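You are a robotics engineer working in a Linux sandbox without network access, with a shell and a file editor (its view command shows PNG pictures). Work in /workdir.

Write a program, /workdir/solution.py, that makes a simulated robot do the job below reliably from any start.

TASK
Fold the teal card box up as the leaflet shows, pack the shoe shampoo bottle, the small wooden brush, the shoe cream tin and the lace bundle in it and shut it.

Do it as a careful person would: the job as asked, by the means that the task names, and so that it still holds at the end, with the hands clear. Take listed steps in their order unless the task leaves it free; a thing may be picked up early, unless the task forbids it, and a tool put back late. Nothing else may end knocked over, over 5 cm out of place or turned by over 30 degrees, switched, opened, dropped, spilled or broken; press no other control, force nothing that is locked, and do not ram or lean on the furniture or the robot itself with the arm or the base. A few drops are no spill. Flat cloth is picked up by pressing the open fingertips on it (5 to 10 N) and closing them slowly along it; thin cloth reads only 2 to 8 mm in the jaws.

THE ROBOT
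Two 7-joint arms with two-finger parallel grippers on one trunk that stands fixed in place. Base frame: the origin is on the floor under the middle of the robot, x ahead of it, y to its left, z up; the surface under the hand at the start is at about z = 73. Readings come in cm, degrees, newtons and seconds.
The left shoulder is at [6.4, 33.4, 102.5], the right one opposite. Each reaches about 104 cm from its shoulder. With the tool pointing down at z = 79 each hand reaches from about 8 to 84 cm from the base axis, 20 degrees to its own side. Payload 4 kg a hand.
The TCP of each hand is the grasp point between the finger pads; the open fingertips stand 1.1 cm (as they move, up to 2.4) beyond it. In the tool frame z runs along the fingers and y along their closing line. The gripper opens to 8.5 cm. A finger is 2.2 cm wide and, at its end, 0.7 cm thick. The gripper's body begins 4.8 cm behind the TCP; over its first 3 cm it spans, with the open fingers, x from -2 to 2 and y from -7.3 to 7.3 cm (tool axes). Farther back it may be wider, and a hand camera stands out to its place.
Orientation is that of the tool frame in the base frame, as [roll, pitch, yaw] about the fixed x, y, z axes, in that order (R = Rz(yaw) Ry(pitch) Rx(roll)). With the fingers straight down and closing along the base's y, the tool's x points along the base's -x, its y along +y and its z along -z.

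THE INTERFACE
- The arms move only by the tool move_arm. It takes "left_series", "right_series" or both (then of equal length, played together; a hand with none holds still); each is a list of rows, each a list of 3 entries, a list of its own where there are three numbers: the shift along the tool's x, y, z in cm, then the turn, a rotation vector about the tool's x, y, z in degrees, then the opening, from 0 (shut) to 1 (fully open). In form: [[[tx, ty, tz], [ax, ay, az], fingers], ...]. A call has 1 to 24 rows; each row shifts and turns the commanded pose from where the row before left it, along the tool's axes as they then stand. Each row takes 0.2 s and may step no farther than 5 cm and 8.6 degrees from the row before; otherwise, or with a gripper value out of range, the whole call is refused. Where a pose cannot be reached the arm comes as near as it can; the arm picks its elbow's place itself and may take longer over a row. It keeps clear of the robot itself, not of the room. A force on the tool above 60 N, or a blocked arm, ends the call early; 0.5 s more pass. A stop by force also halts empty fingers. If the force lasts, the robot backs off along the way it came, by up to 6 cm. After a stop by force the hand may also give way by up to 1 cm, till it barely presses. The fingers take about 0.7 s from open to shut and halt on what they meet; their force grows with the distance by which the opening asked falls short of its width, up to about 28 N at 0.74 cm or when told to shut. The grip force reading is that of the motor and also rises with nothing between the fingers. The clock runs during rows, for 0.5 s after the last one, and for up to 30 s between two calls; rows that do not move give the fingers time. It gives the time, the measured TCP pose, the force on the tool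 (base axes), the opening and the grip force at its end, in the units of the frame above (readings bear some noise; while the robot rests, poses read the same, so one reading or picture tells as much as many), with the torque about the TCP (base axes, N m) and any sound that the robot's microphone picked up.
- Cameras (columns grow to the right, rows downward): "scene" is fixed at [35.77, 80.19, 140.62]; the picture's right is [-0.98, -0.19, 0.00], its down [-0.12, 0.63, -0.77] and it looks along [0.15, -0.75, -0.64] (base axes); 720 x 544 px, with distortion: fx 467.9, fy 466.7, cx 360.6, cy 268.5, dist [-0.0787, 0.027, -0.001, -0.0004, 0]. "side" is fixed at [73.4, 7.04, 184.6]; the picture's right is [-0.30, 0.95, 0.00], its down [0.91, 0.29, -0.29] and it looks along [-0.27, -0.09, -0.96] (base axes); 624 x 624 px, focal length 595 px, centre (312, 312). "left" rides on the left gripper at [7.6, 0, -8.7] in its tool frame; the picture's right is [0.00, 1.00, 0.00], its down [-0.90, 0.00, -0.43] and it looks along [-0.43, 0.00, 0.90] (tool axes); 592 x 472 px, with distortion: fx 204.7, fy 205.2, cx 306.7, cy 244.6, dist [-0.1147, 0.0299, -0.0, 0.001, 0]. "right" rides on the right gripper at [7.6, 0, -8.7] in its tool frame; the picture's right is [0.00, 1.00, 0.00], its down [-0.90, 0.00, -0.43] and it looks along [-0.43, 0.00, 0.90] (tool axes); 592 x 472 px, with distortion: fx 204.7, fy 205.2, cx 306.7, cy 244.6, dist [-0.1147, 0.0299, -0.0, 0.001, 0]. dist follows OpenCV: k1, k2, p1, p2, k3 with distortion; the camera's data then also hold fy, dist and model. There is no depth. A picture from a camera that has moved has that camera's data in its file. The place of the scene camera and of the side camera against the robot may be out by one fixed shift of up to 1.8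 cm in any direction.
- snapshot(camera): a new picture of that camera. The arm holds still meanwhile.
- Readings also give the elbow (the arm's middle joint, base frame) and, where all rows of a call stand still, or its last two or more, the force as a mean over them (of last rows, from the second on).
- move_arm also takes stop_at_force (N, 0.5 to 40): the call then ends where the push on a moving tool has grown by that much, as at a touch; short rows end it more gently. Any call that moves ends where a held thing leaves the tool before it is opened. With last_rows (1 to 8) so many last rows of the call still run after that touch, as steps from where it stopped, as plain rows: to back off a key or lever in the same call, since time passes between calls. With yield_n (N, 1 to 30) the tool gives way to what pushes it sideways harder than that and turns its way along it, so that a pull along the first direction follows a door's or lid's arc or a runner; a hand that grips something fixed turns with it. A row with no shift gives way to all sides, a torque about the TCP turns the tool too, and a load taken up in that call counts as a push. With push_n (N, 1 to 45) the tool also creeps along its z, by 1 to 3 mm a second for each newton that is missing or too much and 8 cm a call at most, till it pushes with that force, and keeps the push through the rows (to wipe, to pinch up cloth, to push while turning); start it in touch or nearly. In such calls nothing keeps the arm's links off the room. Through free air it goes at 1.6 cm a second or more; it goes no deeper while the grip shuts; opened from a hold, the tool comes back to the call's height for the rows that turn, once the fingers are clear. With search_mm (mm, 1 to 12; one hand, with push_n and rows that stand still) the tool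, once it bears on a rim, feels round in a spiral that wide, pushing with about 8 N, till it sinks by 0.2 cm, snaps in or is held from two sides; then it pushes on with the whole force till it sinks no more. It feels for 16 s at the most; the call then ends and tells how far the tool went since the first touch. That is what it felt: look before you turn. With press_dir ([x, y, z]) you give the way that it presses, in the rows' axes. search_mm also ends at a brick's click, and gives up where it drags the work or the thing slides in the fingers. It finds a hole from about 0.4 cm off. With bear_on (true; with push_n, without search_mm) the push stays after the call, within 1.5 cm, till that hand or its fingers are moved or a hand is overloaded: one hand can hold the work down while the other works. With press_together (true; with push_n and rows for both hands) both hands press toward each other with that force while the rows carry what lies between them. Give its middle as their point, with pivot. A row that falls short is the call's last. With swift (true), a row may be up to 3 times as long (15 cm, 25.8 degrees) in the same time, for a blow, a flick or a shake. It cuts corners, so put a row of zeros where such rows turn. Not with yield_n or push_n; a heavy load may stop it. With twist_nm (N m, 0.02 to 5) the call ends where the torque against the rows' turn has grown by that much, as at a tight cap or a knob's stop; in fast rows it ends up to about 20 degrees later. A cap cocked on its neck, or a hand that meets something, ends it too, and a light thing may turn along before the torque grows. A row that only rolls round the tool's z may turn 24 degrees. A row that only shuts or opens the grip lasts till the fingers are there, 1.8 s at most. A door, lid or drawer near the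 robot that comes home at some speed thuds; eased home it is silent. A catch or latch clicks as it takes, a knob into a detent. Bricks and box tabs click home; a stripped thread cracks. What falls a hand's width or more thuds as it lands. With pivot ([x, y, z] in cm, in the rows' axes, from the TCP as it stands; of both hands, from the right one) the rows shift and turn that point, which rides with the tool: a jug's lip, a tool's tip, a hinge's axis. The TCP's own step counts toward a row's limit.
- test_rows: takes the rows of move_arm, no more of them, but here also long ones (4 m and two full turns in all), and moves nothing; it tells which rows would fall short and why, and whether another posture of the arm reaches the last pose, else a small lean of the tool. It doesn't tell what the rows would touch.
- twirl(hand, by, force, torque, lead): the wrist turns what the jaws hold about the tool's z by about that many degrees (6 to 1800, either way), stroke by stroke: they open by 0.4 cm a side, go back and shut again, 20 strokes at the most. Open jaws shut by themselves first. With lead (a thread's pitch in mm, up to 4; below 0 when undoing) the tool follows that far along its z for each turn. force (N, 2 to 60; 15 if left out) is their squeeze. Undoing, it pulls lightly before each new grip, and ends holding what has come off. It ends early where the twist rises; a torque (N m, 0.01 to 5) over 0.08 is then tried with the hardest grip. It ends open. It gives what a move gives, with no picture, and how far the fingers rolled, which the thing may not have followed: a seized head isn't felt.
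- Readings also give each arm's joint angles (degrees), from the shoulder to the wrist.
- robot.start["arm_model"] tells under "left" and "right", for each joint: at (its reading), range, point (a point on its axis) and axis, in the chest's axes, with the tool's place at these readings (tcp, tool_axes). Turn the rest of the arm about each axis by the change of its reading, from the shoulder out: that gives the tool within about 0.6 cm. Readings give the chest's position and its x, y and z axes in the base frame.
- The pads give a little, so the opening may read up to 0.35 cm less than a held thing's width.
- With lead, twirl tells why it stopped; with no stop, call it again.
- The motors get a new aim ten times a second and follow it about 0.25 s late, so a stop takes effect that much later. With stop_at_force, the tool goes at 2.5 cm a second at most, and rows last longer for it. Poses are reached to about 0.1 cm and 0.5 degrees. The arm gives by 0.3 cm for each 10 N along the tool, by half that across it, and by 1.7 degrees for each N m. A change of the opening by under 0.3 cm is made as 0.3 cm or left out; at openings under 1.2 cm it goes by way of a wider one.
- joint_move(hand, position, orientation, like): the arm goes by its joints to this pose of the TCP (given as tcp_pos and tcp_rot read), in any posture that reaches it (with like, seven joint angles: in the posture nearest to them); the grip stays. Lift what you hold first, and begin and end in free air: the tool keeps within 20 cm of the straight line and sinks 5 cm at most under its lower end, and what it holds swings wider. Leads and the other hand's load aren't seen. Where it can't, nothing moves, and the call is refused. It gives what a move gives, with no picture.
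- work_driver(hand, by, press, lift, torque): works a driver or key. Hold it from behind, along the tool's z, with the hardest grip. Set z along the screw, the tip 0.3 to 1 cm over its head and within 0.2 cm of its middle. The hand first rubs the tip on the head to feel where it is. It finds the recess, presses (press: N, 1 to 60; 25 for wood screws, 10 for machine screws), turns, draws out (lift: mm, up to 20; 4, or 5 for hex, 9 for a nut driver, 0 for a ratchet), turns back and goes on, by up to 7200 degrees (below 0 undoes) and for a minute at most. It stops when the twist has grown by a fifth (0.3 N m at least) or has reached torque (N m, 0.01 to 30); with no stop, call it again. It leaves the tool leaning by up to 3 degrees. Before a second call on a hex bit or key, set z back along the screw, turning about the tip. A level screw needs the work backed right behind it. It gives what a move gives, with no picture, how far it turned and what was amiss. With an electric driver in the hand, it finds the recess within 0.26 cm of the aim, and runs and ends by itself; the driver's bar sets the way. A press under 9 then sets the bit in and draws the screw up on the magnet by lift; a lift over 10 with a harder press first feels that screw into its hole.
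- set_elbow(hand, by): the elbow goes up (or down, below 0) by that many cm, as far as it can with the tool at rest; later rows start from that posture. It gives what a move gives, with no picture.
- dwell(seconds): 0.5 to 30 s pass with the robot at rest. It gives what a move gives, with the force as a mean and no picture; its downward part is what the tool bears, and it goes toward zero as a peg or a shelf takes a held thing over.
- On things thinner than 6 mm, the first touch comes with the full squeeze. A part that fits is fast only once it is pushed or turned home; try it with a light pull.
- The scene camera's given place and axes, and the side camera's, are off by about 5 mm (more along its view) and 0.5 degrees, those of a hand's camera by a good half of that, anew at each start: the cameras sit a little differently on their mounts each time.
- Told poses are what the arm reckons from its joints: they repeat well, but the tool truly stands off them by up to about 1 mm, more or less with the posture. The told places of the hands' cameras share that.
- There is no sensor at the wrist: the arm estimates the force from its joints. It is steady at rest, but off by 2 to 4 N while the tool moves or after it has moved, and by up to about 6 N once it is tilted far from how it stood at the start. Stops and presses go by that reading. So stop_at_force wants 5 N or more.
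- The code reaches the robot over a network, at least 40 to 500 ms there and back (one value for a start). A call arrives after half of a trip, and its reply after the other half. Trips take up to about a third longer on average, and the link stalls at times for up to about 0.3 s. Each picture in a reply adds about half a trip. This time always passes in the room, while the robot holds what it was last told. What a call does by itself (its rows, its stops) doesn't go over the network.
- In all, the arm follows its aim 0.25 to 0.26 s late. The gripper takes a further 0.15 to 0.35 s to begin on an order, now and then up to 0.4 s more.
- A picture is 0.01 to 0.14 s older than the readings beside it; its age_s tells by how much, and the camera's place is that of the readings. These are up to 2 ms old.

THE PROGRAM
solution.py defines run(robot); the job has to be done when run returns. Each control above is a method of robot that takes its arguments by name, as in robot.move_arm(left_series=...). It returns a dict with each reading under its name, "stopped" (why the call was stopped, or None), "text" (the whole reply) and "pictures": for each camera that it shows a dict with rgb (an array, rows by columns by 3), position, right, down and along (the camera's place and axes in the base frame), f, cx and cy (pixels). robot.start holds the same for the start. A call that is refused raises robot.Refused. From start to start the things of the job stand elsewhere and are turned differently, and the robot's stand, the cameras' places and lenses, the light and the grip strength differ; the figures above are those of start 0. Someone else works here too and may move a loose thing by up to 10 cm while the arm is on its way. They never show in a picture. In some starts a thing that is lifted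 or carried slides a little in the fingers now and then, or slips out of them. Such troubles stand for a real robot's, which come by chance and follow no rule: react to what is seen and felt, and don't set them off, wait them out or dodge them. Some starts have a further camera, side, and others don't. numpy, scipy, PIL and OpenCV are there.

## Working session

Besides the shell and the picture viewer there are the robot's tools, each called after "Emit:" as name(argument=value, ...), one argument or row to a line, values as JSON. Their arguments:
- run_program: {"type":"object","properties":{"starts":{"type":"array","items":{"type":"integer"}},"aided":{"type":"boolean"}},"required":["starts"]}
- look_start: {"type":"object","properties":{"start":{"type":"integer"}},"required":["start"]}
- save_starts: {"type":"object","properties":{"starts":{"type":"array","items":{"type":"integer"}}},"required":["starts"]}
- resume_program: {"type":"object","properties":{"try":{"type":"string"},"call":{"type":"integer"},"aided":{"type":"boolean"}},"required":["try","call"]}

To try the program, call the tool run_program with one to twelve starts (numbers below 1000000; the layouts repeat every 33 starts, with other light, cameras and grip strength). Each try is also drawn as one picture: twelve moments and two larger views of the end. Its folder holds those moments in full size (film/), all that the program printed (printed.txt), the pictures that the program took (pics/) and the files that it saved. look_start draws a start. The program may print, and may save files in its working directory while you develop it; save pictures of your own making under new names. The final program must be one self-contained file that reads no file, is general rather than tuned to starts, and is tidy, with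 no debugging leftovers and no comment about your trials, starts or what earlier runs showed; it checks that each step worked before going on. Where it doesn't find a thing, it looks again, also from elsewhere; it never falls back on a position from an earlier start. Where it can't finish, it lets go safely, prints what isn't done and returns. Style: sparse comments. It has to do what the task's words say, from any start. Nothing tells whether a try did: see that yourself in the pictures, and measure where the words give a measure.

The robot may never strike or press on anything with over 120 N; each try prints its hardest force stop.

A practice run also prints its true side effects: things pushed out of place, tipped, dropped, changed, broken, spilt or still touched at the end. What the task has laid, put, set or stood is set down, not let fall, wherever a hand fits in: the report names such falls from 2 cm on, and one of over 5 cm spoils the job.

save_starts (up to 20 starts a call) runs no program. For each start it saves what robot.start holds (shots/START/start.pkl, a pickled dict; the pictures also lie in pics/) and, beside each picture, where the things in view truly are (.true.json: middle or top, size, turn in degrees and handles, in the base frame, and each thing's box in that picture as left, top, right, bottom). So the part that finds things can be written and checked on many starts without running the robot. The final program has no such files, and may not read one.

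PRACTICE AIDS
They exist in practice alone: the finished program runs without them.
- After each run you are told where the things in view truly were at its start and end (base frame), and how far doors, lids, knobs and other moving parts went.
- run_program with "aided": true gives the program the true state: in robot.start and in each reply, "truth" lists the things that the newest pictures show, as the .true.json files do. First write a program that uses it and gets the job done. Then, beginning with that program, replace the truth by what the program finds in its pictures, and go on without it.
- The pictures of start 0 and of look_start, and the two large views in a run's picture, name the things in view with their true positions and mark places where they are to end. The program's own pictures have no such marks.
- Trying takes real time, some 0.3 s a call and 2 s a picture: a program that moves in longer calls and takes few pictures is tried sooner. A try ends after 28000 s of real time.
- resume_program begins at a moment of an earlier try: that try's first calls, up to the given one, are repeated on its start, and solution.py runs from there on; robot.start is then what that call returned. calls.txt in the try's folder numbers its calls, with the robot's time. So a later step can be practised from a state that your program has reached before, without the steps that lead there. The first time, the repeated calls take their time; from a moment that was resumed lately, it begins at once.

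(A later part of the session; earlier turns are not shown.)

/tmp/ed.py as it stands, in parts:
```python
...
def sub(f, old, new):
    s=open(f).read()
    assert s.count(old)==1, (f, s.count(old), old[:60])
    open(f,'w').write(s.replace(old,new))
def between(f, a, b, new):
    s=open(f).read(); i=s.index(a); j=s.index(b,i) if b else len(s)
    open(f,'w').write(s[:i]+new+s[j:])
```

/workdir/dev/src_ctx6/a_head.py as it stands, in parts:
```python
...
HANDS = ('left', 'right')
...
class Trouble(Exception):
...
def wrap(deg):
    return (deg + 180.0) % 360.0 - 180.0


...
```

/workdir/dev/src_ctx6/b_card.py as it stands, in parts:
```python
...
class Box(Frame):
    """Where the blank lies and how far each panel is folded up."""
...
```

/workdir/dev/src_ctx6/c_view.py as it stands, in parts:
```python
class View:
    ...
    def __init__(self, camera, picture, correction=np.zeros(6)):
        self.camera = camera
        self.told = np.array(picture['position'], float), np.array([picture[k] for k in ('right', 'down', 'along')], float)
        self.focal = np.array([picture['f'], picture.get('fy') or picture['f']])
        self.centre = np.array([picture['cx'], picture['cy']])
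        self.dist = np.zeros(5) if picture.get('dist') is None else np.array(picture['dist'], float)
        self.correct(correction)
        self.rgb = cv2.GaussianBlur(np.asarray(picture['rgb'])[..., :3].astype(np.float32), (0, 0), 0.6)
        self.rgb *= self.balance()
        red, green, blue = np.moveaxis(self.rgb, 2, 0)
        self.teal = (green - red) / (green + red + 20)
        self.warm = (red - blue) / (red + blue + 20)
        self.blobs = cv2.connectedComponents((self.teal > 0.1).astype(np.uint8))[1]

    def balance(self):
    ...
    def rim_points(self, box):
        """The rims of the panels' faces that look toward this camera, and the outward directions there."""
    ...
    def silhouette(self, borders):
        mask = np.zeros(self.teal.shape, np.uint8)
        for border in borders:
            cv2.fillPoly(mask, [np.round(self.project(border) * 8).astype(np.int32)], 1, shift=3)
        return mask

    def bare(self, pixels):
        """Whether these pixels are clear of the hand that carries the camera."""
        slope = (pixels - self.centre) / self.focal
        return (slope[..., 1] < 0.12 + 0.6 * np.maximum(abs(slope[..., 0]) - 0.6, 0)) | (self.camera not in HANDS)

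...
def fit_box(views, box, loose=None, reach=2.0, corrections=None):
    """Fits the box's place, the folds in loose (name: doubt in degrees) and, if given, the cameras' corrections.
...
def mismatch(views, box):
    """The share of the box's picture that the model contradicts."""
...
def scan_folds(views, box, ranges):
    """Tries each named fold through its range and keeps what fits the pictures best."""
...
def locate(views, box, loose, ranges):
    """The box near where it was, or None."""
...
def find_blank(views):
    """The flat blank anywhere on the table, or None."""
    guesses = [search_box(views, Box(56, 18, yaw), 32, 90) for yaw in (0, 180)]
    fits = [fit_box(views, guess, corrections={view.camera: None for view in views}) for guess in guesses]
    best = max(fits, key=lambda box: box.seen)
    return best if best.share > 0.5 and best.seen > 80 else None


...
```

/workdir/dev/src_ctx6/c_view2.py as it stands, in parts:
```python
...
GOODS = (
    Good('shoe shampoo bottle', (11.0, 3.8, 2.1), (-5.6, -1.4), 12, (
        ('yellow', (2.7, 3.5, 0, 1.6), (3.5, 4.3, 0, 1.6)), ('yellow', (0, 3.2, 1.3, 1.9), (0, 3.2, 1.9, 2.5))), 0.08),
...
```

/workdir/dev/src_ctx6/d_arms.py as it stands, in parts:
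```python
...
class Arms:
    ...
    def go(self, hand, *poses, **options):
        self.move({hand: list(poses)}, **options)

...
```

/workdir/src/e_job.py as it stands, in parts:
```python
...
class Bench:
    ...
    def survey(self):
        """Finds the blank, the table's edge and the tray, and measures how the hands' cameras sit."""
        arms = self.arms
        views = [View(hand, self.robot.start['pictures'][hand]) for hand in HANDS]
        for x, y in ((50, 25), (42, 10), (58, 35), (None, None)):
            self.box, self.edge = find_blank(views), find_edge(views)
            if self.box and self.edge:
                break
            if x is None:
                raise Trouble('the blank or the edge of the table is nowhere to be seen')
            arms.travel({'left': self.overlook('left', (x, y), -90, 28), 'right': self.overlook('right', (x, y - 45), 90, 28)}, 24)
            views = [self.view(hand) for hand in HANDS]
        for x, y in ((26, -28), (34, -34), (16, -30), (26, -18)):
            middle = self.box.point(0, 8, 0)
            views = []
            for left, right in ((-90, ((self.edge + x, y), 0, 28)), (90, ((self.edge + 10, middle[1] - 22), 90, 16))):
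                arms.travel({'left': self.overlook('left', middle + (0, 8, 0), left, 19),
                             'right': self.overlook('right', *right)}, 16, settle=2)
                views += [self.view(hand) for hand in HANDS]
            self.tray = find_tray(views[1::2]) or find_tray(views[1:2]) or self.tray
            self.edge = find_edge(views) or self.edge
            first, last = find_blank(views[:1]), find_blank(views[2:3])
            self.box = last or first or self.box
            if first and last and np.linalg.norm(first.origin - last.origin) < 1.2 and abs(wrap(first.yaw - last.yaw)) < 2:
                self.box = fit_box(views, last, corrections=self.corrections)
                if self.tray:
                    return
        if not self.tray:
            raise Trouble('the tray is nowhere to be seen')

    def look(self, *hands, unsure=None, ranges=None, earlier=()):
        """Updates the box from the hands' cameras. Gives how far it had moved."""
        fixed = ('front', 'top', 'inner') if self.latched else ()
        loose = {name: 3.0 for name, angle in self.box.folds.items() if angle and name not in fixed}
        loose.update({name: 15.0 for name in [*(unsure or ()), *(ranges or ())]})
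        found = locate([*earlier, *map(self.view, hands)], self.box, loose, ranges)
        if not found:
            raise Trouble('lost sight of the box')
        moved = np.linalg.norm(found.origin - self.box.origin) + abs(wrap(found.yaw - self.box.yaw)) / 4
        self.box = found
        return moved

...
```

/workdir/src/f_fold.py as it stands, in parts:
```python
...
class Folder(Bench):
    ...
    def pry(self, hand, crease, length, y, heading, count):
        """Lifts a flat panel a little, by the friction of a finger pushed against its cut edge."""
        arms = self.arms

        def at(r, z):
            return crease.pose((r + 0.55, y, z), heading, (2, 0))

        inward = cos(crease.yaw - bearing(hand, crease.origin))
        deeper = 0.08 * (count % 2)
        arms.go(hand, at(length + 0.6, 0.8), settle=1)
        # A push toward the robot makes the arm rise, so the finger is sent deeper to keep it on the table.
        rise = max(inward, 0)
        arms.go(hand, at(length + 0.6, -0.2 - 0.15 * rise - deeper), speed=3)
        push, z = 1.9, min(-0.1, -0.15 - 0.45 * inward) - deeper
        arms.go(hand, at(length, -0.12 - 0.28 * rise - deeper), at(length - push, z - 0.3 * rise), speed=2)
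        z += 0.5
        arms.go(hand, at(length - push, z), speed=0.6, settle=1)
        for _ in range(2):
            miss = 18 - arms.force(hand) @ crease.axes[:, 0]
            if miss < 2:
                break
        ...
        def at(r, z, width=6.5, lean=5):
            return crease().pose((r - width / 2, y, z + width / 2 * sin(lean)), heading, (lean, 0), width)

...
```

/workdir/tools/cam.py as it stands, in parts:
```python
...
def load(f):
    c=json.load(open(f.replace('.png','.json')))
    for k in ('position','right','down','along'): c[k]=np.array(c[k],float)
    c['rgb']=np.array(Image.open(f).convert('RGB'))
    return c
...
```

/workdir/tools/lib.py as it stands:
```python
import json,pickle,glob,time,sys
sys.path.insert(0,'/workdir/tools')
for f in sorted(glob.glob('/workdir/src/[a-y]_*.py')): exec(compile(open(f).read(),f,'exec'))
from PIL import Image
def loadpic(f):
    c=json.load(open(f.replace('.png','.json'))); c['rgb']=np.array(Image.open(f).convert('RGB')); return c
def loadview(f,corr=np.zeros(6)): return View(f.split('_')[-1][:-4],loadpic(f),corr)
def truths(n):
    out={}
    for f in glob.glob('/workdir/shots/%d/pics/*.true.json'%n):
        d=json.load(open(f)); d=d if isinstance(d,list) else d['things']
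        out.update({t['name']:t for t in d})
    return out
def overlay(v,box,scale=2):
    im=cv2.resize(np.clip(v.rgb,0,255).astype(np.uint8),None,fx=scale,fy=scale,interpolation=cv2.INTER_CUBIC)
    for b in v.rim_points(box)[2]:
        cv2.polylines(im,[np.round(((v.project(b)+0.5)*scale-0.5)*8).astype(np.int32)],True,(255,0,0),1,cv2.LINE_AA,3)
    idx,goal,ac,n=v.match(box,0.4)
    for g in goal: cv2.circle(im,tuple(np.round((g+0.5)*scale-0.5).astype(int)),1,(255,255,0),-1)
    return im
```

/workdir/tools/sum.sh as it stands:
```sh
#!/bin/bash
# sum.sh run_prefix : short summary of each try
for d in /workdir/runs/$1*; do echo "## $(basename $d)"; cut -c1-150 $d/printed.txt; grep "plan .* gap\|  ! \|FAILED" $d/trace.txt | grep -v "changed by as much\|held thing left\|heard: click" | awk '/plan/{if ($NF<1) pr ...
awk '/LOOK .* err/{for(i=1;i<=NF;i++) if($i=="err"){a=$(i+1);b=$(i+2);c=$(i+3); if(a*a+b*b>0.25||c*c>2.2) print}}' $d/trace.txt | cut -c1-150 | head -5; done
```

```bash
cd /workdir; tools/sum.sh 051; echo; grep -n "==\|pry:\|LOOK stand\|hold:" runs/051_start87/trace.txt | cut -d: -f2- | cut -c1-150 | sed -n '4,62p'
```

```text
## 051_start66
raise the lid: lost sight of the box
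end 372 797.4 []
47 95   plan ['lr'] gap -0.9
208 444   plan ['lr'] gap -0.2
268 572 LOOK FAILED raise_lid:1224 
## 051_start70
end 369 810.9 []
54 107   plan ['lr'] gap -1.0
213 466   plan ['lr'] gap -0.2
## 051_start76
end 380 751.0 []
45 80   plan ['lr'] gap -0.8
187 374   plan ['lr'] gap -8.0
218 436   plan ['lr'] gap -0.7
## 051_start78
lock the front wall: the fingers find nothing to press on
end 394 725.9 []
55 88   plan ['lr'] gap -0.8
201 369   plan ['lr'] gap -8.0
## 051_start87
fold a side up: the finger slipped over the edge of the card
fold a side up: the finger slipped over the edge of the card
fold a side up: the finger slipped over the edge of the card
fold a side up: the finger slipped over the edge of the card
fold a side up: the finger slipped over the edge of the card
GAVE UP fold a side up
end 242 358.6 ['fold a side up', 'fold a side up', 'fold a side up', 'fold a side up', 'fold a side up']
99 150   plan ['lr'] gap -1.0
35 63 LOOK drag:961 l seen 69 sh 0.31 wr 0.007 db 0.02 err -0.34 0.58 -0.4 cpu0.1
41 72 LOOK drag:975 l seen 94 sh 0.42 wr 0.010 db 0.02 err -0.25 0.54 -0.4 cpu0.1
50 82 LOOK drag:975 l seen 88 sh 0.43 wr 0.009 db 0.02 err -0.23 0.46 0.1 cpu0.1
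59 90 LOOK drag:975 l seen 99 sh 0.45 wr 0.010 db 0.02 err -0.25 0.52 -0.5 cpu0.1
62 92 LOOK drag:961 l seen 91 sh 0.41 wr 0.009 db 0.02 err -0.25 0.48 -0.4 cpu0.1
## 051_start94
end 378 751.8 []
56 96   plan ['lr'] gap -0.8
194 385   plan ['lr'] gap -9.0
225 450   plan ['lr'] gap -0.6

59 90 == lay the blank straight 3 j3 [-16, -18]
68 99 == fold a side up 0 j3 [-17, -17]
71 105 hold:861 r(-0.2 1.0 2.42|-2 -1 1|w0.0)
72 106 hold:864 r(-0.3 0.9 0.92|4 1 15|w0.0)
73 108 hold:864 r(-0.3 0.9 0.95|-4 1 30|w0.0)
74 109 hold:864 r(-0.3 0.9 0.94|-5 0 30|w0.0)
75 110 hold:864 r(-0.3 0.9 0.94|-4 1 31|w0.0)
76 110 LOOK stand:1020 l seen 42 sh 0.30 wr 0.007 db 0.06 err -0.71 -0.28 -0.9 cpu0.1
77 111 pry:986 l(17.3 -1.0 0.76|-1 -1 -1|w0.0)
78 112 pry:989 l(17.3 -1.0 -0.22|-2 -1 -1|w0.0)
79 114 pry:991 l(15.8 -0.9 -0.21|11 1 0|w0.0)
80 116 pry:993 l(15.8 -1.0 0.13|10 1 -2|w0.0) RS=3
81 117 pry:1002 l(15.2 -1.1 0.29|14 -2 -0|w0.0) [56.0 24.6 73.1 y-179 t0]
82 118 pry:1002 l(14.9 -1.2 0.30|16 -3 0|w0.0)
83 121 pry:1003 l(13.4 -1.2 3.74|17 -4 11|w0.0) RS=42
84 123 pry:1006 l(17.9 -1.0 3.50|-3 -0 -0|w0.0) RS=16
86 124 LOOK stand:1024 l seen 78 sh 0.54 wr 0.004 db 0.05 err -0.80 -0.19 -0.5 RS+4 cpu0.1
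99 150 == fold a side up 0 j3 [2, -12]
103 156 hold:861 r(-0.1 1.0 2.36|0 -3 0|w0.0)
104 157 hold:864 r(-0.3 0.9 0.95|3 1 14|w0.0)
105 158 hold:864 r(-0.3 0.9 0.94|8 2 32|w0.0)
106 160 hold:864 r(-0.3 0.9 0.93|6 -1 33|w0.0)
107 160 hold:864 r(-0.3 0.9 0.93|6 -1 33|w0.0)
108 160 LOOK stand:1020 l seen 47 sh 0.32 wr 0.004 db 0.04 err -0.66 0.12 -0.5 RS-4 rbe-8 cpu0.1
109 162 pry:986 l(-16.9 -1.0 0.83|-0 -3 -1|w0.0)
110 163 pry:989 l(-16.9 -1.0 0.20|1 -4 9|w0.0)
111 165 pry:991 l(-15.3 -1.0 0.29|-9 -3 13|w0.0)
112 167 pry:993 l(-14.6 -1.0 0.28|-4 -1 4|w0.0)
127 190 == fold a side up 1 j3 [-19, -16]
130 196 hold:861 r(-0.2 0.9 2.40|-0 -2 0|w0.0)
131 198 hold:864 r(-0.3 0.8 0.94|4 1 15|w0.0)
132 199 hold:864 r(-0.3 0.8 0.94|7 3 32|w0.0) [55.6 24.6 73.1 y-179 t0]
133 200 hold:864 r(-0.3 0.8 0.94|6 -1 33|w0.0)
134 201 hold:864 r(-0.3 0.8 0.94|5 -3 32|w0.0)
135 201 LOOK stand:1020 l seen 39 sh 0.28 wr 0.004 db 0.06 err -0.74 0.15 -0.5 LS-8 RS-4 rfe-3 rbe+4 cpu0.1
136 202 pry:986 l(-16.9 -0.9 0.84|-2 -1 2|w0.0)
137 204 pry:989 l(-16.9 -0.9 0.19|-0 -1 9|w0.0)
138 205 pry:991 l(-15.3 -1.0 0.27|-8 -1 13|w0.0)
139 208 pry:993 l(-14.7 -1.0 0.29|-4 0 5|w0.0)
154 229 == fold a side up 2 j3 [-16, -18]
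157 235 hold:861 r(-0.1 0.9 2.38|0 -2 -1|w0.0)
158 237 hold:864 r(-0.2 0.8 0.94|5 3 16|w0.0)
159 238 hold:864 r(-0.2 0.8 0.94|4 -2 27|w0.0)
160 239 hold:864 r(-0.2 0.8 0.93|8 2 34|w0.0)
161 239 LOOK stand:1020 l seen 39 sh 0.28 wr 0.005 db 0.05 err -0.74 0.16 -0.6 LS-7 RS-4 rfe-3 rbe+5 cpu0.1
162 240 pry:986 l(-17.0 -0.9 0.89|-0 -1 1|w0.0)
163 242 pry:989 l(-17.0 -0.9 0.19|3 -2 10|w0.0)
164 243 pry:991 l(-15.2 -0.9 0.30|-7 0 13|w0.0)
165 246 pry:993 l(-14.7 -0.9 0.30|-4 -0 5|w0.0)
180 269 == fold a side up 3 j3 [-12, -20]
180 269 == lay the blank straight 0 j3 [-12, -20]
192 285 hold:861 r(-0.1 0.9 2.39|0 -2 1|w0.0)
193 286 hold:864 r(-0.3 0.8 0.93|4 1 15|w0.0)
194 288 hold:864 r(-0.3 0.8 0.93|7 4 33|w0.0)
195 288 hold:864 r(-0.3 0.8 0.94|4 -3 34|w0.0)
196 289 hold:864 r(-0.3 0.8 0.94|5 -1 35|w0.0)
197 289 LOOK stand:1020 l seen 41 sh 0.29 wr 0.004 db 0.05 err -0.62 0.09 -0.7 RS-4 rfe-5 rbe+5 cpu0.1
198 291 pry:986 l(-17.0 -0.9 0.81|-1 -1 -0|w0.0)
199 292 pry:989 l(-17.0 -1.0 0.17|3 -2 8|w0.0)
```

```bash
cd /workdir && cat tools/pry.py; python3 tools/pry.py 051; python3 tools/pry.py 050
```

```text
import sys,glob,re
for d in sorted(sum([glob.glob('/workdir/runs/%s*'%p) for p in sys.argv[1:]],[])):
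    print('##',d.split('/')[-1]); cur=[]; name=''
    for l in open(d+'/trace.txt'):
        if '==' in l and 'straight' not in l: name=l.split('== ')[1].split(' j3')[0][-14:]
        m=re.search(r'pry:\d+ ([lr])\((\S+) (\S+) (\S+)\|(\S+) (\S+) (\S+)\|',l)
        if m:
            x,y,z,fx,fy,fz=map(float,m.groups()[1:]); r,f=(x,fx) if abs(x)>8 else (y,fy)
            cur.append('%.1f %.2f|%.0f %.0f'%(r,z,f*(1 if r>0 else -1),fz))
        elif cur and '!' not in l: print(name.ljust(15),'  '.join(cur[1:-1] if len(cur)>5 else cur[1:]), '' if 'stand' in l else 'FAIL'); cur=[]
## 051_start66
ld a side up 0  -17.1 0.06|1 7  -16.1 0.05|23 10  -15.9 0.12|18 -1  -14.7 3.39|20 8 
ld a side up 0  17.1 0.09|-4 5  16.1 0.08|19 4  15.9 0.47|18 -0  14.5 3.84|14 7 
e front wall 0  -22.5 0.08|-0 3  -21.5 0.07|21 8  -21.4 0.14|19 -0  -19.9 3.99|17 11 
 lid wing up 0  -15.9 0.05|3 10  -15.2 0.03|24 16  -15.0 0.07|19 1  -14.0 2.87|20 10 
 lid wing up 0  16.0 0.06|-2 6  15.2 0.10|21 5  15.1 0.52|21 0  13.7 3.51|15 9 
aise the lid 0  38.7 0.05|-1 4  37.8 0.07|22 4  37.8 0.44|21 -0  36.3 3.59|15 12 
## 051_start70
ld a side up 0  -17.2 0.03|1 5  -16.1 0.03|22 9  -15.9 0.14|18 -1  -14.7 3.40|19 4 
ld a side up 0  17.0 0.03|-4 7  15.9 0.01|21 1  15.8 0.53|20 -1  14.4 3.86|14 6 
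e front wall 0  -22.5 0.05|-2 3  -21.8 0.04|22 9  -21.7 0.11|19 2  -20.1 3.95|16 11 
 lid wing up 0  -15.9 0.04|2 10  -15.2 0.03|24 15  -14.9 0.01|18 2  -13.7 2.82|20 7 
 lid wing up 0  15.9 0.01|-4 5  15.0 0.02|20 2  14.8 0.49|20 -2  13.5 3.39|12 6 
aise the lid 0  38.6 0.02|1 6  37.9 0.02|23 2  37.8 0.39|20 0  36.3 3.61|17 10 
## 051_start76
ld a side up 0  17.2 -0.18|1 1  16.2 -0.27|22 -0  16.0 0.12|18 0  14.7 3.51|18 9 
ld a side up 0  -17.0 0.04|-4 6  -16.0 0.04|17 4  -15.8 0.38|16 0  -14.5 3.67|14 6 
e front wall 0  -22.5 0.04|-0 4  -21.7 0.04|24 4  -21.6 0.40|23 1  -20.0 4.10|19 12 
 lid wing up 0  -16.1 -0.18|0 1  -15.0 -0.19|21 5  -14.8 0.09|17 0  -13.7 3.03|19 9 
 lid wing up 0  15.9 0.05|-2 5  15.1 0.05|21 2  15.0 0.63|21 0  13.6 3.52|14 8 
aise the lid 0  38.6 0.04|1 3  37.9 0.07|22 4  37.8 0.48|21 1  36.1 3.71|15 12 
## 051_start78
ld a side up 0  17.2 -0.16|0 0  16.2 -0.11|21 5  16.0 0.18|18 -1  14.7 3.42|18 7 
ld a side up 0  -17.0 -0.04|-1 5  -15.9 -0.05|19 2  -15.8 0.47|19 -0  -14.4 3.72|14 6 
e front wall 0  -22.5 -0.01|1 4  -21.8 -0.03|24 4  -21.7 0.39|23 1  -20.0 4.04|17 10 
 lid wing up 0  -16.1 -0.27|-1 0  -15.0 -0.23|20 5  -14.9 0.04|18 -0  -13.8 3.01|17 10 
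ide the tray 0  15.9 -0.06|-1 5  15.0 -0.03|24 1  15.0 0.55|22 0  13.5 3.48|15 8 
aise the lid 0  38.7 -0.02|2 2  37.8 0.00|24 1  37.7 0.50|23 0  36.0 3.72|15 11 
## 051_start87
ld a side up 0  17.3 -0.22|-2 -1  15.8 -0.21|11 0  15.8 0.13|10 -2  15.2 0.29|14 -0  14.9 0.30|16 0  13.4 3.74|17 11 
ld a side up 0  -16.9 0.20|-1 9  -15.3 0.29|9 13  -14.6 0.28|4 4 FAIL
ld a side up 1  -16.9 0.19|0 9  -15.3 0.27|8 13  -14.7 0.29|4 5 FAIL
ld a side up 2  -17.0 0.19|-3 10  -15.2 0.30|7 13  -14.7 0.30|4 5 FAIL
ld a side up 3  -17.0 0.17|-3 8  -15.3 0.30|9 11  -14.7 0.28|5 4 FAIL
ld a side up 4  -17.0 0.21|1 7  -15.3 0.29|9 13  -14.7 0.29|4 4 FAIL
## 051_start94
ld a side up 0  17.1 0.05|-1 5  16.1 0.02|22 9  16.0 0.14|17 -0  14.7 3.48|19 9 
ld a side up 0  -17.1 0.02|0 6  -16.2 0.02|20 3  -16.0 0.52|20 0  -14.6 3.77|16 7 
e front wall 0  -22.5 0.04|-0 4  -21.6 0.02|23 2  -21.5 0.44|21 0  -19.9 4.05|15 11 
 lid wing up 0  -16.0 0.03|-1 9  -15.2 0.02|22 14  -14.9 0.05|17 0  -13.8 3.04|20 10 
 lid wing up 0  15.9 0.02|-0 5  15.1 0.05|23 4  14.9 0.50|22 -0  13.6 3.43|16 8 
aise the lid 0  38.6 0.04|1 4  37.9 0.06|24 5  37.8 0.48|23 2  36.2 3.68|15 13 
## 050_start38
ld a side up 0  17.2 0.04|-1 9  16.3 0.03|21 10  16.0 0.14|17 -0  14.8 3.41|20 9 
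ld a side up 0  -17.0 0.03|-1 5  -16.2 0.04|24 3  -16.1 0.58|22 -1  -14.6 3.94|16 7 
e front wall 0  -22.5 0.04|1 5  -21.6 0.03|24 3  -21.5 0.46|24 1  -19.9 4.08|18 10 
 lid wing up 0  -16.0 0.04|-1 9  -15.1 0.03|22 14  -15.0 0.08|19 2  -13.8 3.07|21 9 
 lid wing up 0  16.0 0.03|-1 6  15.1 0.05|24 4  14.9 0.52|22 -1  13.6 3.41|16 7 
aise the lid 0  38.8 0.06|1 6  37.9 0.05|26 3  37.9 0.33|25 -1  36.3 3.61|19 12 
## 050_start39
ld a side up 0  17.1 -0.21|-1 2  16.1 -0.08|18 7  15.9 0.20|15 1  15.6 0.28|17 2  14.3 3.53|19 8 
ld a side up 0  -17.0 0.04|-1 5  -16.0 0.01|20 4  -15.8 0.48|18 0  -14.4 3.72|14 6 
e front wall 0  -22.5 0.03|3 4  -21.8 0.00|25 4  -21.5 0.43|21 1  -19.9 3.97|19 11 
 lid wing up 0  -16.0 -0.13|-2 -0  -15.1 -0.12|20 8  -15.0 0.08|18 -2  -13.8 3.09|21 8 
 lid wing up 0  15.9 0.02|-1 7  14.9 0.05|22 4  14.8 0.48|21 0  13.5 3.39|17 5 
aise the lid 0  38.7 0.04|2 2  37.9 0.04|25 0  37.8 0.41|24 -1  36.2 3.62|18 10 
## 050_start41
ld a side up 0  -17.1 -0.18|0 -0  -16.1 -0.12|22 6  -15.9 0.10|18 -1  -14.6 3.48|19 8 
ld a side up 0  17.2 0.06|-4 6  16.2 0.05|21 4  16.1 0.49|20 0  14.6 3.87|13 8 
e front wall 0  -22.4 0.00|0 5  -21.6 0.01|21 8  -21.5 0.11|18 1  -19.9 3.96|17 11 
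 lid wing up 0  -16.0 -0.26|1 0  -15.0 -0.30|20 4  -14.9 -0.01|19 -0  -13.6 3.05|18 8 
 lid wing up 0  15.9 0.03|-3 5  15.0 0.05|22 3  14.9 0.62|20 1  13.5 3.52|12 7 
aise the lid 0  38.7 0.04|-0 4  37.9 0.04|21 2  37.8 0.45|22 0  36.3 3.64|14 11 
## 050_start60
ld a side up 0  17.0 -0.27|-0 1  16.4 -0.47|24 2  16.0 -0.03|17 0  14.6 3.37|19 9 
ld a side up 0  -17.1 0.07|-3 6  -16.2 0.06|21 5  -16.0 0.44|21 -0  -14.6 3.83|15 7 
e front wall 0  -22.4 0.06|-0 5  -21.6 0.05|18 4  -21.6 0.39|20 0  -20.0 3.99|16 9 
 lid wing up 0  -16.0 -0.24|-1 -0  -14.9 -0.35|20 2  -14.8 0.05|18 -2  -13.7 3.02|17 8 
 lid wing up 0  16.0 0.05|-2 6  14.9 0.05|21 4  14.8 0.46|20 -0  13.5 3.40|14 4 
aise the lid 0  38.6 0.07|-2 5  37.9 0.06|22 1  37.8 0.43|20 -1  36.2 3.70|15 11 
```

```bash
cd /workdir && grep LOOK runs/051_start87/trace.txt | cut -c1-120 | head -8; ls runs/051_start87/pics | grep png | head -40 | tr '\n' ' '; cat > /tmp/o.py <<'E'
exec(open('/workdir/tools/lib.py').read())
L=pickle.load(open('/workdir/runs/051_start87/looks.pkl','rb'))
print([(x['n'],x['hands']) for x in L][:22]); print(L[0]['cor'])
E
python3 /tmp/o.py
```

```text
35 63 LOOK drag:961 l seen 69 sh 0.31 wr 0.007 db 0.02 err -0.34 0.58 -0.4 cpu0.1
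41 72 LOOK drag:975 l seen 94 sh 0.42 wr 0.010 db 0.02 err -0.25 0.54 -0.4 cpu0.1
44 74 LOOK drag:961 l seen 71 sh 0.31 wr 0.007 db 0.02 err -0.25 0.43 -0.6 cpu0.1
50 82 LOOK drag:975 l seen 88 sh 0.43 wr 0.009 db 0.02 err -0.23 0.46 0.1 cpu0.1
53 84 LOOK drag:961 l seen 80 sh 0.36 wr 0.010 db 0.02 err -0.25 0.43 -0.4 cpu0.1
59 90 LOOK drag:975 l seen 99 sh 0.45 wr 0.010 db 0.02 err -0.25 0.52 -0.5 cpu0.1
62 92 LOOK drag:961 l seen 91 sh 0.41 wr 0.009 db 0.02 err -0.25 0.48 -0.4 cpu0.1
68 99 LOOK drag:975 l seen 92 sh 0.41 wr 0.010 db 0.02 err -0.27 0.46 -0.3 cpu0.1
000_left.png 000_right.png 000_scene.png 000_side.png 004_left.png 005_right.png 009_left.png 010_right.png 014_left.png 015_right.png 019_left.png 020_right.png 024_left.png 025_right.png 029_left.png 030_right.png 034_left.png 035_right.png 039_left.png 040_right.png 043_left.png 044_right.png 050_left.png 051_right.png 053_left.png 054_right.png 060_left.png 061_right.png 064_left.png 065_right.png 071_left.png 072_right.png 074_left.png 075_right.png 081_left.png 082_right.png 085_left.png 092_left.png 104_left.png 120_left.png [(33, ('left', 'right')), (39, ('left', 'right')), (42, ('left', 'right')), (48, ('left', 'right')), (51, ('left', 'right')), (57, ('left', 'right')), (60, ('left', 'right')), (66, ('left', 'right')), (69, ('left',)), (75, ('left',)), (85, ('left',)), (98, ('left',)), (101, ('left',)), (107, ('left',)), (127, ()), (128, ('left',)), (134, ('left',)), (154, ()), (155, ('left',)), (160, ('left',)), (180, ()), (181, ('left', 'right'))]
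{'left': array([0., 0., 0., 0., 0., 0.]), 'right': array([0., 0., 0., 0., 0., 0.])}
```

```bash
cd /workdir && cat > /tmp/o.py <<'E'
exec(open('/workdir/tools/lib.py').read())
ims=[]
for n in ('004_left','009_left','010_right'):
    v=loadview('/workdir/runs/051_start87/pics/%s.png'%n)
    b=Box(59.6,27.2,-157)
    f=find_blank([v]); print(n, f and (f.origin,f.yaw,f.seen,f.share))
    fit=fit_box([v],b,corrections={v.camera:None}); print(' fit',fit.origin,fit.yaw,fit.seen,fit.share)
    ims.append(np.vstack([loadpic('/workdir/runs/051_start87/pics/%s.png'%n)['rgb'],overlay(v,fit,1)]))
    print(' teal median', np.median(v.teal[v.silhouette(v.rim_points(fit)[2])>0]))
Image.fromarray(np.hstack(ims)).save('/tmp/o.png')
E
python3 /tmp/o.py
```

```text
004_left (array([60.23022882, 27.2366459 , 73.        ]), 203.17213940593203, np.float64(108.80000000000001), np.float64(0.9251700680272109))
 fit [60.23105047 27.22639973 73.        ] -156.83119730418866 108.80000000000001 0.9251700680272109
 teal median 0.3302213
009_left (array([59.01128585, 27.06170527, 73.        ]), 203.15537141597213, np.float64(135.20000000000002), np.float64(0.8711340206185567))
 fit [59.02424044 27.07286688 73.        ] -156.84783223965673 136.0 0.8762886597938143
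 teal median 0.3298065
010_right None
 fit [59.54381653 27.37719422 73.        ] -156.70085172745576 69.60000000000001 0.9666666666666668
 teal median 0.2895974
```

View /tmp/o.png

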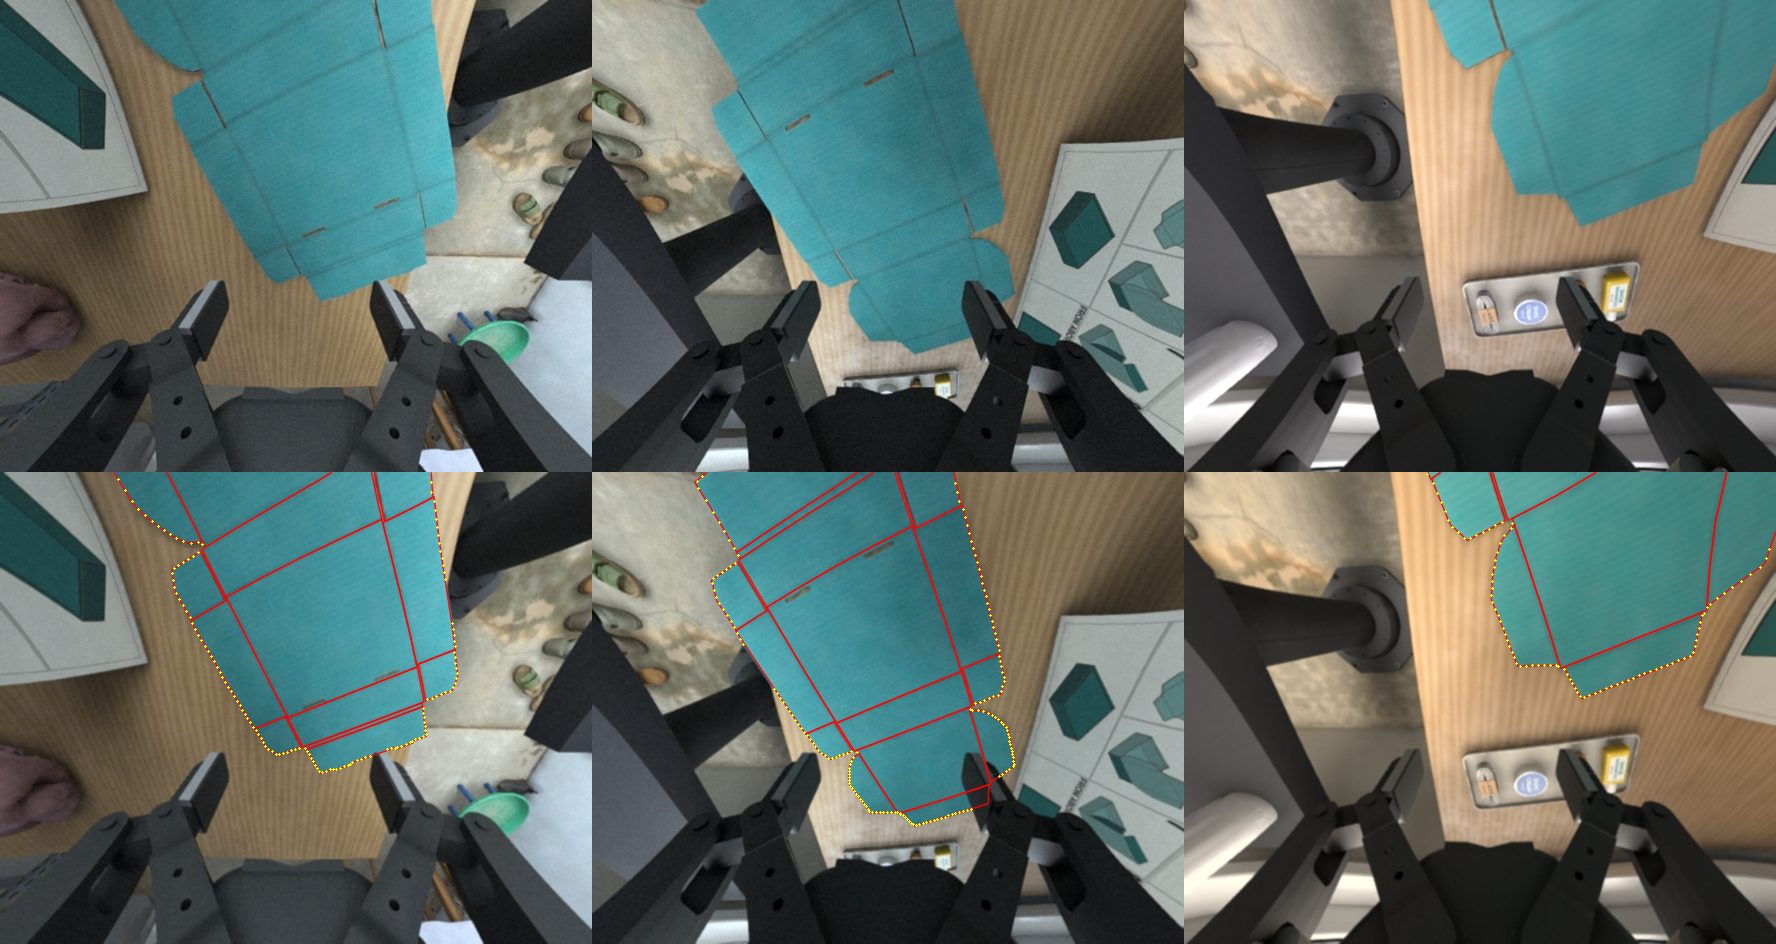

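```bash
cd /workdir && grep -B3 -A3 "gap -8.0" runs/051_start76/trace.txt | cut -c1-170; echo; grep -B7 -A12 "LOOK FAILED" runs/051_start66/trace.txt | cut -c1-170; echo; for s in 78 76 94 66 70; do echo "--- $s"; awk '/== lock the front wall 0/{p=1} /== move the box|== fold a lid/{p=0} p' runs/051_start$s/trace.txt | awk '/roll_front:116[0-9] [lr]\(-?[45]/{q=1} /withdraw|LOOK/{q=0} q' | grep "hold\|heard\|w1\.[0-5]" | cut -c1-140 | head -9; done; grep "SPOT" runs/051_start78/trace.txt | cut -c1-200
```

```text
186 371 LOOK slide:919 l seen 102 sh 0.79 wr 0.001 db 0.06 err -0.02 -0.08 0.1 rbe-4 cpu0.1
187 374   jm left [30.5, 47.0, -19.8, 68.9, 15.6, 66.6, 129.5]
187 374 == fold a lid wing up 0 j3 [-20, -14]
187 374   plan ['lr'] gap -8.0
187 374   plan ['l', 'r'] gap 4.0
189 383 fold_up:1074 l(-16.0 25.5 10.00|-2 -0 0|w0.0)
190 388 fold_up:1074 r(0.0 23.5 12.67|0 2 -0|w0.0)

257 538 hold:864 r(0.0 1.1 0.86|-4 -5 18|w0.0)
258 539 hold:864 r(0.0 1.1 0.86|-6 -7 27|w0.0)
260 550 raise_lid:1216 l(0.0 6.9 26.06|1 1 -4|w0.3) lbe=89 BW=87 FL=24 [48.6 3.6 73.1 y0 t0]
262 561 raise_lid:1218 l(0.1 24.5 20.72|1 -2 0|w0.3) lbe=87 BW=48 FL=44
263 563 raise_lid:1219 l(0.0 24.6 20.64|1 -1 -1|w5.0) rbe=88
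264 564 raise_lid:1220 l(-0.0 24.2 27.29|-0 -1 0|w5.0) BW=34
266 572 raise_lid:1222 l(-6.9 30.1 26.97|0 -1 -2|w8.5) r(14.0 0.1 16.98|-1 1 1|w8.5)
268 572 LOOK FAILED raise_lid:1224 
269 578 inspect:829 r(-10.7 -23.3 22.00|1 0 0|w0.0)
270 582 inspect:834 l(7.0 3.3 29.27|-0 -1 -1|w8.5)
272 585 inspect:834 l(-5.9 3.3 29.20|0 -0 -0|w8.5)
274 590 inspect:834 l(-6.0 0.2 29.26|-0 -0 -1|w8.5)
276 592 inspect:834 l(-6.0 18.2 29.23|0 -1 -1|w8.5)
277 592 LOOK inspect:837 x seen 518 sh 0.78 wr 0.004 db 0.03 err 0.11 -0.05 -0.0 lbe-8 WT-3 IW+4 cpu0.7
277 592 == pack the shoe shampoo bottle 0 j3 [-35, -18]
278 595 pack:1353 l(-7.0 30.1 27.03|-0 -1 -1|w8.5)
279 598 seek:1284 r(-3.6 -38.4 20.99|0 1 1|w8.5)
280 598 SPOT bottle sc0.36 err(-1.0 -0.2 1) brush sc0.82 err(-0.0 -0.0 1) bundle sc0.30 err(0.0 0.0 0) tin sc0.86 err(-0.0 -0.2 50) cpu1.0
281 602 pick:1317 r(-10.3 -47.0 11.11|0 -0 0|w5.4)
282 602 SPOT bottle sc0.68 err(-1.1 -0.0 1) cpu0.1

--- 78
169 311 hold:861 r(5.2 -8.5 7.74|1 -0 -0|w0.0)
170 313 hold:864 r(5.2 -8.8 6.79|4 8 17|w0.0) WT=48 BW=-2
171 315 hold:864 r(5.2 -8.5 6.54|0 4 24|w0.0) WT=70 IW=110 BW=-0
172 316   ! heard: click, click
173 318 hold:864 r(5.3 -7.9 3.02|-0 1 -0|w0.0) LS=89 RS=89 WT=84 IW=95 [51.9 20.1 73.2 y170 t0]
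174 320 hold:864 r(5.2 -8.3 3.00|1 2 -1|w0.0)
--- 76
160 317 hold:861 r(5.0 -8.7 7.55|1 -3 1|w0.0)
161 319 hold:864 r(5.0 -8.9 6.66|5 4 21|w0.0) WT=47 IW=123 BW=-2 [50.1 18.6 73.4 y-179 t2]
163 322 hold:864 r(5.0 -8.7 6.40|1 2 29|w0.0) WT=73 IW=99 BW=-0 [50.1 18.7 73.2 y-180 t0]
164 323 hold:864 r(4.9 -8.8 6.38|3 5 34|w0.0)
166 328 roll_front:1173 l(-2.1 -9.1 1.88|-3 -6 0|w1.1) WT=70 IW=109
167 329 roll_front:1173 l(-2.0 -9.0 1.90|-2 -5 -0|w1.4)
168 331 roll_front:1173 l(-2.0 -9.0 1.90|-2 -5 0|w1.4) [50.1 18.7 73.2 y180 t0]
169 334 roll_front:1173 l(-2.0 -9.2 1.90|-1 -7 0|w1.0) WT=71
170 337   ! heard: click, click
--- 94
171 337 hold:861 r(5.0 -8.7 7.59|1 0 2|w0.0)
172 339 hold:864 r(5.0 -8.9 6.69|4 7 23|w0.0) WT=48 IW=122 BW=-2 [49.9 18.8 73.4 y179 t2]
173 340 hold:864 r(5.0 -8.8 6.44|2 6 28|w0.0) WT=69 IW=103
174 341 hold:864 r(5.0 -8.8 6.40|3 7 34|w0.0) WT=73 IW=99
176 346 roll_front:1173 l(-2.1 -9.2 1.81|-2 -6 0|w1.0) WT=71 IW=109
177 349   ! heard: click, click
177 349 roll_front:1173 l(-2.1 -9.2 1.77|-1 1 -1|w1.3) LS=89 RS=89 WT=84 IW=96 BW=-2 [49.9 18.8 73.5 y179 t2]
--- 66
160 345 hold:861 l(-5.0 -8.6 7.55|-0 1 0|w0.0)
161 347 hold:864 l(-4.9 -8.6 6.45|-6 5 32|w0.0) RS=88 WT=72 IW=100
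163 350 hold:864 l(-4.9 -8.5 6.44|-4 8 34|w0.0)
164 352 roll_front:1173 r(2.0 -8.8 1.89|1 -2 -1|w1.5)
165 355 roll_front:1173 r(2.1 -9.0 1.87|0 -5 0|w1.0) IW=108
166 358   ! heard: click, click
166 358 roll_front:1173 r(2.0 -9.1 1.90|-0 -1 -1|w1.4) WT=89 IW=90 [48.9 16.2 73.2 y-1 t1]
--- 70
166 366 hold:861 l(-5.0 -8.6 7.71|-2 0 -1|w0.0)
168 370 hold:864 l(-4.8 -8.6 6.52|-7 6 31|w0.0) WT=72 IW=102 BW=-2 [55.1 18.9 73.4 y0 t2]
169 371 hold:864 l(-4.8 -8.6 6.52|-3 5 30|w0.0)
170 373 roll_front:1173 r(2.0 -8.8 1.86|-2 -0 2|w1.4) BW=-0 [55.1 18.8 73.2 y0 t0]
172 378   ! heard: click, click
172 378 roll_front:1173 r(2.0 -8.8 1.84|1 1 -0|w1.3) LS=89 WT=84 IW=96
303 568 SPOT bottle sc0.31 err(-1.1 0.0 0) brush sc0.89 err(-0.2 0.1 0) bundle sc0.28 err(-0.1 0.1 -1) tin sc0.82 err(-0.1 -0.0 -47) cpu1.0
305 571 SPOT bottle sc0.39 err(-1.1 0.1 0) cpu0.2
317 587 SPOT bottle sc0.47 in(-5.4 -1.3) err(-1.1 0.1 0) cpu0.1
320 591 SPOT brush sc0.88 err(-0.1 0.1 -1) cpu0.2
332 607 SPOT brush sc1.55 in(5.6 -1.9) err(-0.3 0.2 -1) cpu0.2
335 611 SPOT bundle sc0.24 err(-0.0 0.1 0) cpu0.2
347 628 SPOT bundle sc0.88 in(0.1 -2.9) err(-0.2 0.2 0) cpu0.2
350 633 SPOT tin sc0.85 err(0.0 0.2 -52) cpu0.1
362 649 SPOT tin sc0.81 in(-0.0 5.2) err(0.0 0.1 57) cpu0.1
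364 651 SPOT bottle sc0.45 in(-5.4 -1.4) err(-1.2 0.1 -2) brush sc1.59 in(5.7 -1.9) err(-0.2 0.2 -1) bundle sc0.89 in(0.2 -3.0) err(-0.2 0.1 1) tin sc0.81 in(-0.1 5.2) err(0.1 -0.0 44) cpu0.6
```

```bash
cd /workdir && cat > tools/relook.py <<'E'
"""relook.py run_folder call_n : replays a logged look, writes /tmp/o.png"""
exec(open('/workdir/tools/lib.py').read())
d=glob.glob('/workdir/runs/%s*'%sys.argv[1])[0]; n=int(sys.argv[2])
L=pickle.load(open(d+'/looks.pkl','rb'))
i=[k for k,x in enumerate(L) if x['n']>=n-2][0]; l=L[i]
pics=sorted(f for f in glob.glob(d+'/pics/*.png') if not f.split('/')[-1].startswith('000'))
calls=[x for x in open(d+'/calls.txt') if x.split() and x.split()[0].rstrip(':.').isdigit()]
snaps=[int(x.split()[0].rstrip(':.')) for x in calls if 'snapshot' in x]
first=[k for k,c in enumerate(snaps) if c>l['n']][0]
fs=pics[first:first+len(l['hands'])]; print(l['n'],l['hands'],l['k'],[f[-14:] for f in fs])
views=[loadview(f,l['cor'][f.split('_')[-1][:-4]]) for f in fs]
b=Box(*l['box']); fixed=('front','top','inner') if l['latched'] else ()
loose={k:3.0 for k,a in b.folds.items() if a and k not in fixed}; ranges=l['k'].get('ranges')
loose.update({k:15.0 for k in [*(l['k'].get('unsure') or ()),*(ranges or ())]})
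g=scan_folds(views,fit_box(views,b,loose,1.0),ranges) if ranges else b
f=fit_box(views,g,loose)
print(f.origin,f.yaw,'seen',f.seen,'share',f.share,'doubt',f.doubt,'wrong',mismatch(views,f),[mismatch([v],f) for v in views]); print({k:round(a) for k,a in f.folds.items()})
Image.fromarray(np.hstack([overlay(v,f,1) for v in views])).save('/tmp/o.png')
E
head -3 runs/051_start66/calls.txt | cut -c1-150; python3 tools/relook.py 051_start66 268
```

```text
1 6.3 s move_arm
2 8.1 s move_arm
3 8.5 s snapshot
266 ('left', 'right') {'ranges': {'back': (0, 60), 'flap': (0, 90)}} ['s/312_left.png', '/313_right.png']
[48.68598761  3.54785923 73.        ] -0.13335941344911914 seen 224.8 share 0.8005698005698005 doubt 0.028124712084234563 wrong 0.06511145468422803 [np.float64(0.0008432748828095935), np.float64(0.106989898989899)]
{'floor': 0, 'front': 90, 'top': 84, 'inner': 96, 'back': 33, 'lid': 0, 'flap': 46, ('side', 1): 89, ('wing', 1): 96, ('ear', 1, 1): 84, ('ear', 1, -1): 89, ('side', -1): 91, ('wing', -1): 96, ('ear', -1, 1): 80, ('ear', -1, -1): 89}
```

View /tmp/o.png

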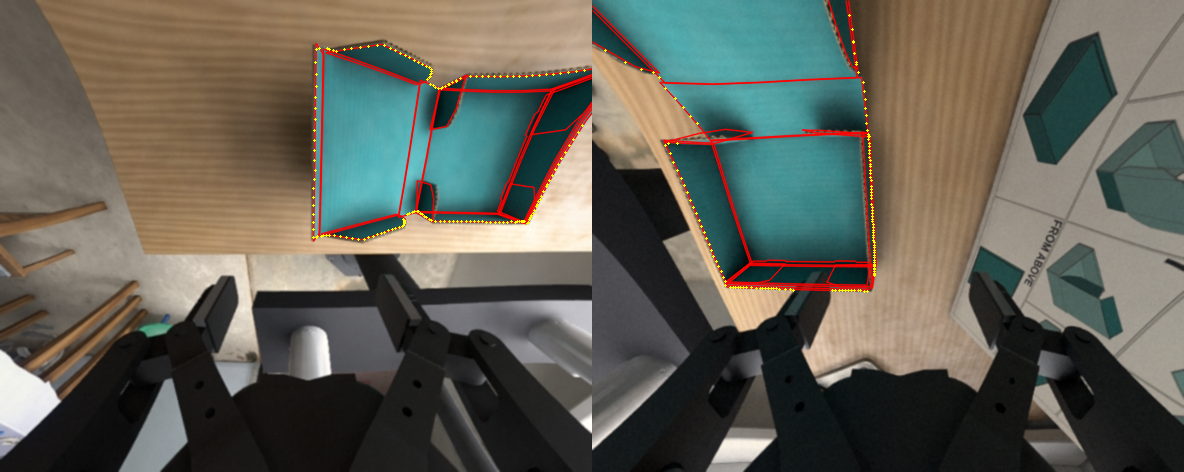

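```bash
cd /workdir && python3 - <<'E'
exec(open('/workdir/tools/ed.py').read())
sub('/workdir/src/c_view.py',"""        self.blobs = cv2.connectedComponents((self.teal > 0.1).astype(np.uint8))[1]
""","""        pixels = np.stack(np.meshgrid(*map(np.arange, red.shape[::-1])), -1)
        self.blobs = cv2.connectedComponents(((self.teal > 0.15) & self.bare(pixels)).astype(np.uint8))[1]
""")
between('/workdir/src/e_job.py',"            first, last = find_blank(views[:1])","    def look(self",'''            first, last = find_blank(views[:1]), find_blank(views[2:3])
            self.box = last or first or self.box
            if first and last and np.linalg.norm(first.origin - last.origin) < 3 and abs(wrap(first.yaw - last.yaw)) < 3:
                corrections = dict(self.corrections)
                box = fit_box(views, last, corrections=corrections)
                if box.share > 0.6:
                    self.box, self.corrections, measured = box, corrections, True
            if measured and self.tray:
                return
        raise Trouble('the tray is nowhere to be seen' if measured else 'the blank cannot be measured')

''')
sub('/workdir/src/e_job.py',"        for x, y in ((26, -28), (34, -34)","        measured = False\n        for x, y in ((26, -28), (34, -34)")
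sub('/workdir/src/f_fold.py',"""        deeper = 0.08 * (count % 2)
        arms.go(hand, at(length + 0.6, 0.8), settle=1)""","""        deeper, outside = 0.08 * (count % 2), length + 0.7 + 0.5 * (count // 2)
        arms.go(hand, at(outside, 0.8), settle=1)""")
sub('/workdir/src/f_fold.py',"at(length + 0.6, -0.2 - 0.15","at(outside, -0.2 - 0.15")
sub('/workdir/src/c_view2.py',"(-5.6, -1.4), 12","(-5.6, -0.8), 12") if '(-5.6, -1.4), 12' in open('/workdir/src/c_view2.py').read() else print('bottle place elsewhere')
E
grep -n "(-5.6" src/*.py
cat > tools/alllooks.py <<'E'
exec(open('/workdir/tools/lib.py').read())
for d in sorted(sum([glob.glob('/workdir/runs/%s*'%p) for p in sys.argv[1:]],[])):
    L=pickle.load(open(d+'/looks.pkl','rb'))
    pics=sorted(f for f in glob.glob(d+'/pics/*.png') if not f.split('/')[-1].startswith('000'))
    snaps=[int(x.split()[0]) for x in open(d+'/calls.txt') if 'snapshot' in x]
    # survey calibration
    views=[loadview(f) for f in pics[:4]]; a,b=find_blank(views[:1]),find_blank(views[2:3]); cor={h:None for h in HANDS}
    s=''
    if a and b:
        f=fit_box(views,b,corrections=cor); s='diff %.2f %.1f share %.2f'%(np.linalg.norm(a.origin-b.origin),wrap(a.yaw-b.yaw),f.share)
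    else: cor=L[0]['cor']
    W=[];E=[];bad=[]
    for l in L:
        if not l['hands'] or len(l['hands'])==1 and l['k'].get('ranges'): continue
        first=[k for k,c in enumerate(snaps) if c>l['n']][0]
        views=[loadview(f,cor[f.split('_')[-1][:-4]]) for f in pics[first:first+len(l['hands'])]]
        b=Box(*l['box']); fixed=('front','top','inner') if l['latched'] else ()
        loose={k:3.0 for k,a in b.folds.items() if a and k not in fixed}; ranges=l['k'].get('ranges')
        loose.update({k:15.0 for k in [*(l['k'].get('unsure') or ()),*(ranges or ())]})
        f=locate(views,b,loose,ranges)
        if not f: bad.append(l['n']); continue
        W.append(f.wrong); t=l['truth'].get('teal card box')
        if t: E.append(np.linalg.norm(f.origin[:2]-t['centre'][:2]))
    print(d[-12:],s,'n',len(W),'wrong max %.3f'%max(W),'err med %.2f max %.2f'%(np.median(E),max(E)),'failed',bad,flush=True)
E
python3 tools/alllooks.py 051 050
```

```text
src/c_view2.py:14:    Good('shoe shampoo bottle', (11.0, 3.8, 2.1), (-5.6, -0.8), 12, (
/050_start38 diff 0.74 0.0 share 0.84 n 44 wrong max 0.018 err med 0.16 max 0.38 failed []
/050_start39 diff 1.03 0.0 share 0.96 n 47 wrong max 0.031 err med 0.12 max 1.32 failed []
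/050_start41 diff 0.60 0.0 share 0.94 n 46 wrong max 0.021 err med 0.12 max 0.38 failed []
/050_start60 diff 0.44 0.1 share 0.82 n 46 wrong max 0.019 err med 0.17 max 0.42 failed []
/051_start66 diff 0.43 0.1 share 0.95 n 44 wrong max 0.021 err med 0.15 max 0.36 failed []
/051_start70 diff 0.27 0.0 share 0.92 n 46 wrong max 0.019 err med 0.14 max 0.45 failed []
/051_start76 diff 0.25 0.0 share 0.88 n 44 wrong max 0.022 err med 0.13 max 0.38 failed []
/051_start78 diff 0.33 0.1 share 0.82 n 47 wrong max 0.021 err med 0.18 max 0.44 failed []
/051_start87 diff 1.23 0.0 share 0.92 n 24 wrong max 0.005 err med 0.06 max 0.14 failed []
/051_start94 diff 0.18 0.0 share 0.86 n 46 wrong max 0.020 err med 0.17 max 0.42 failed []
```

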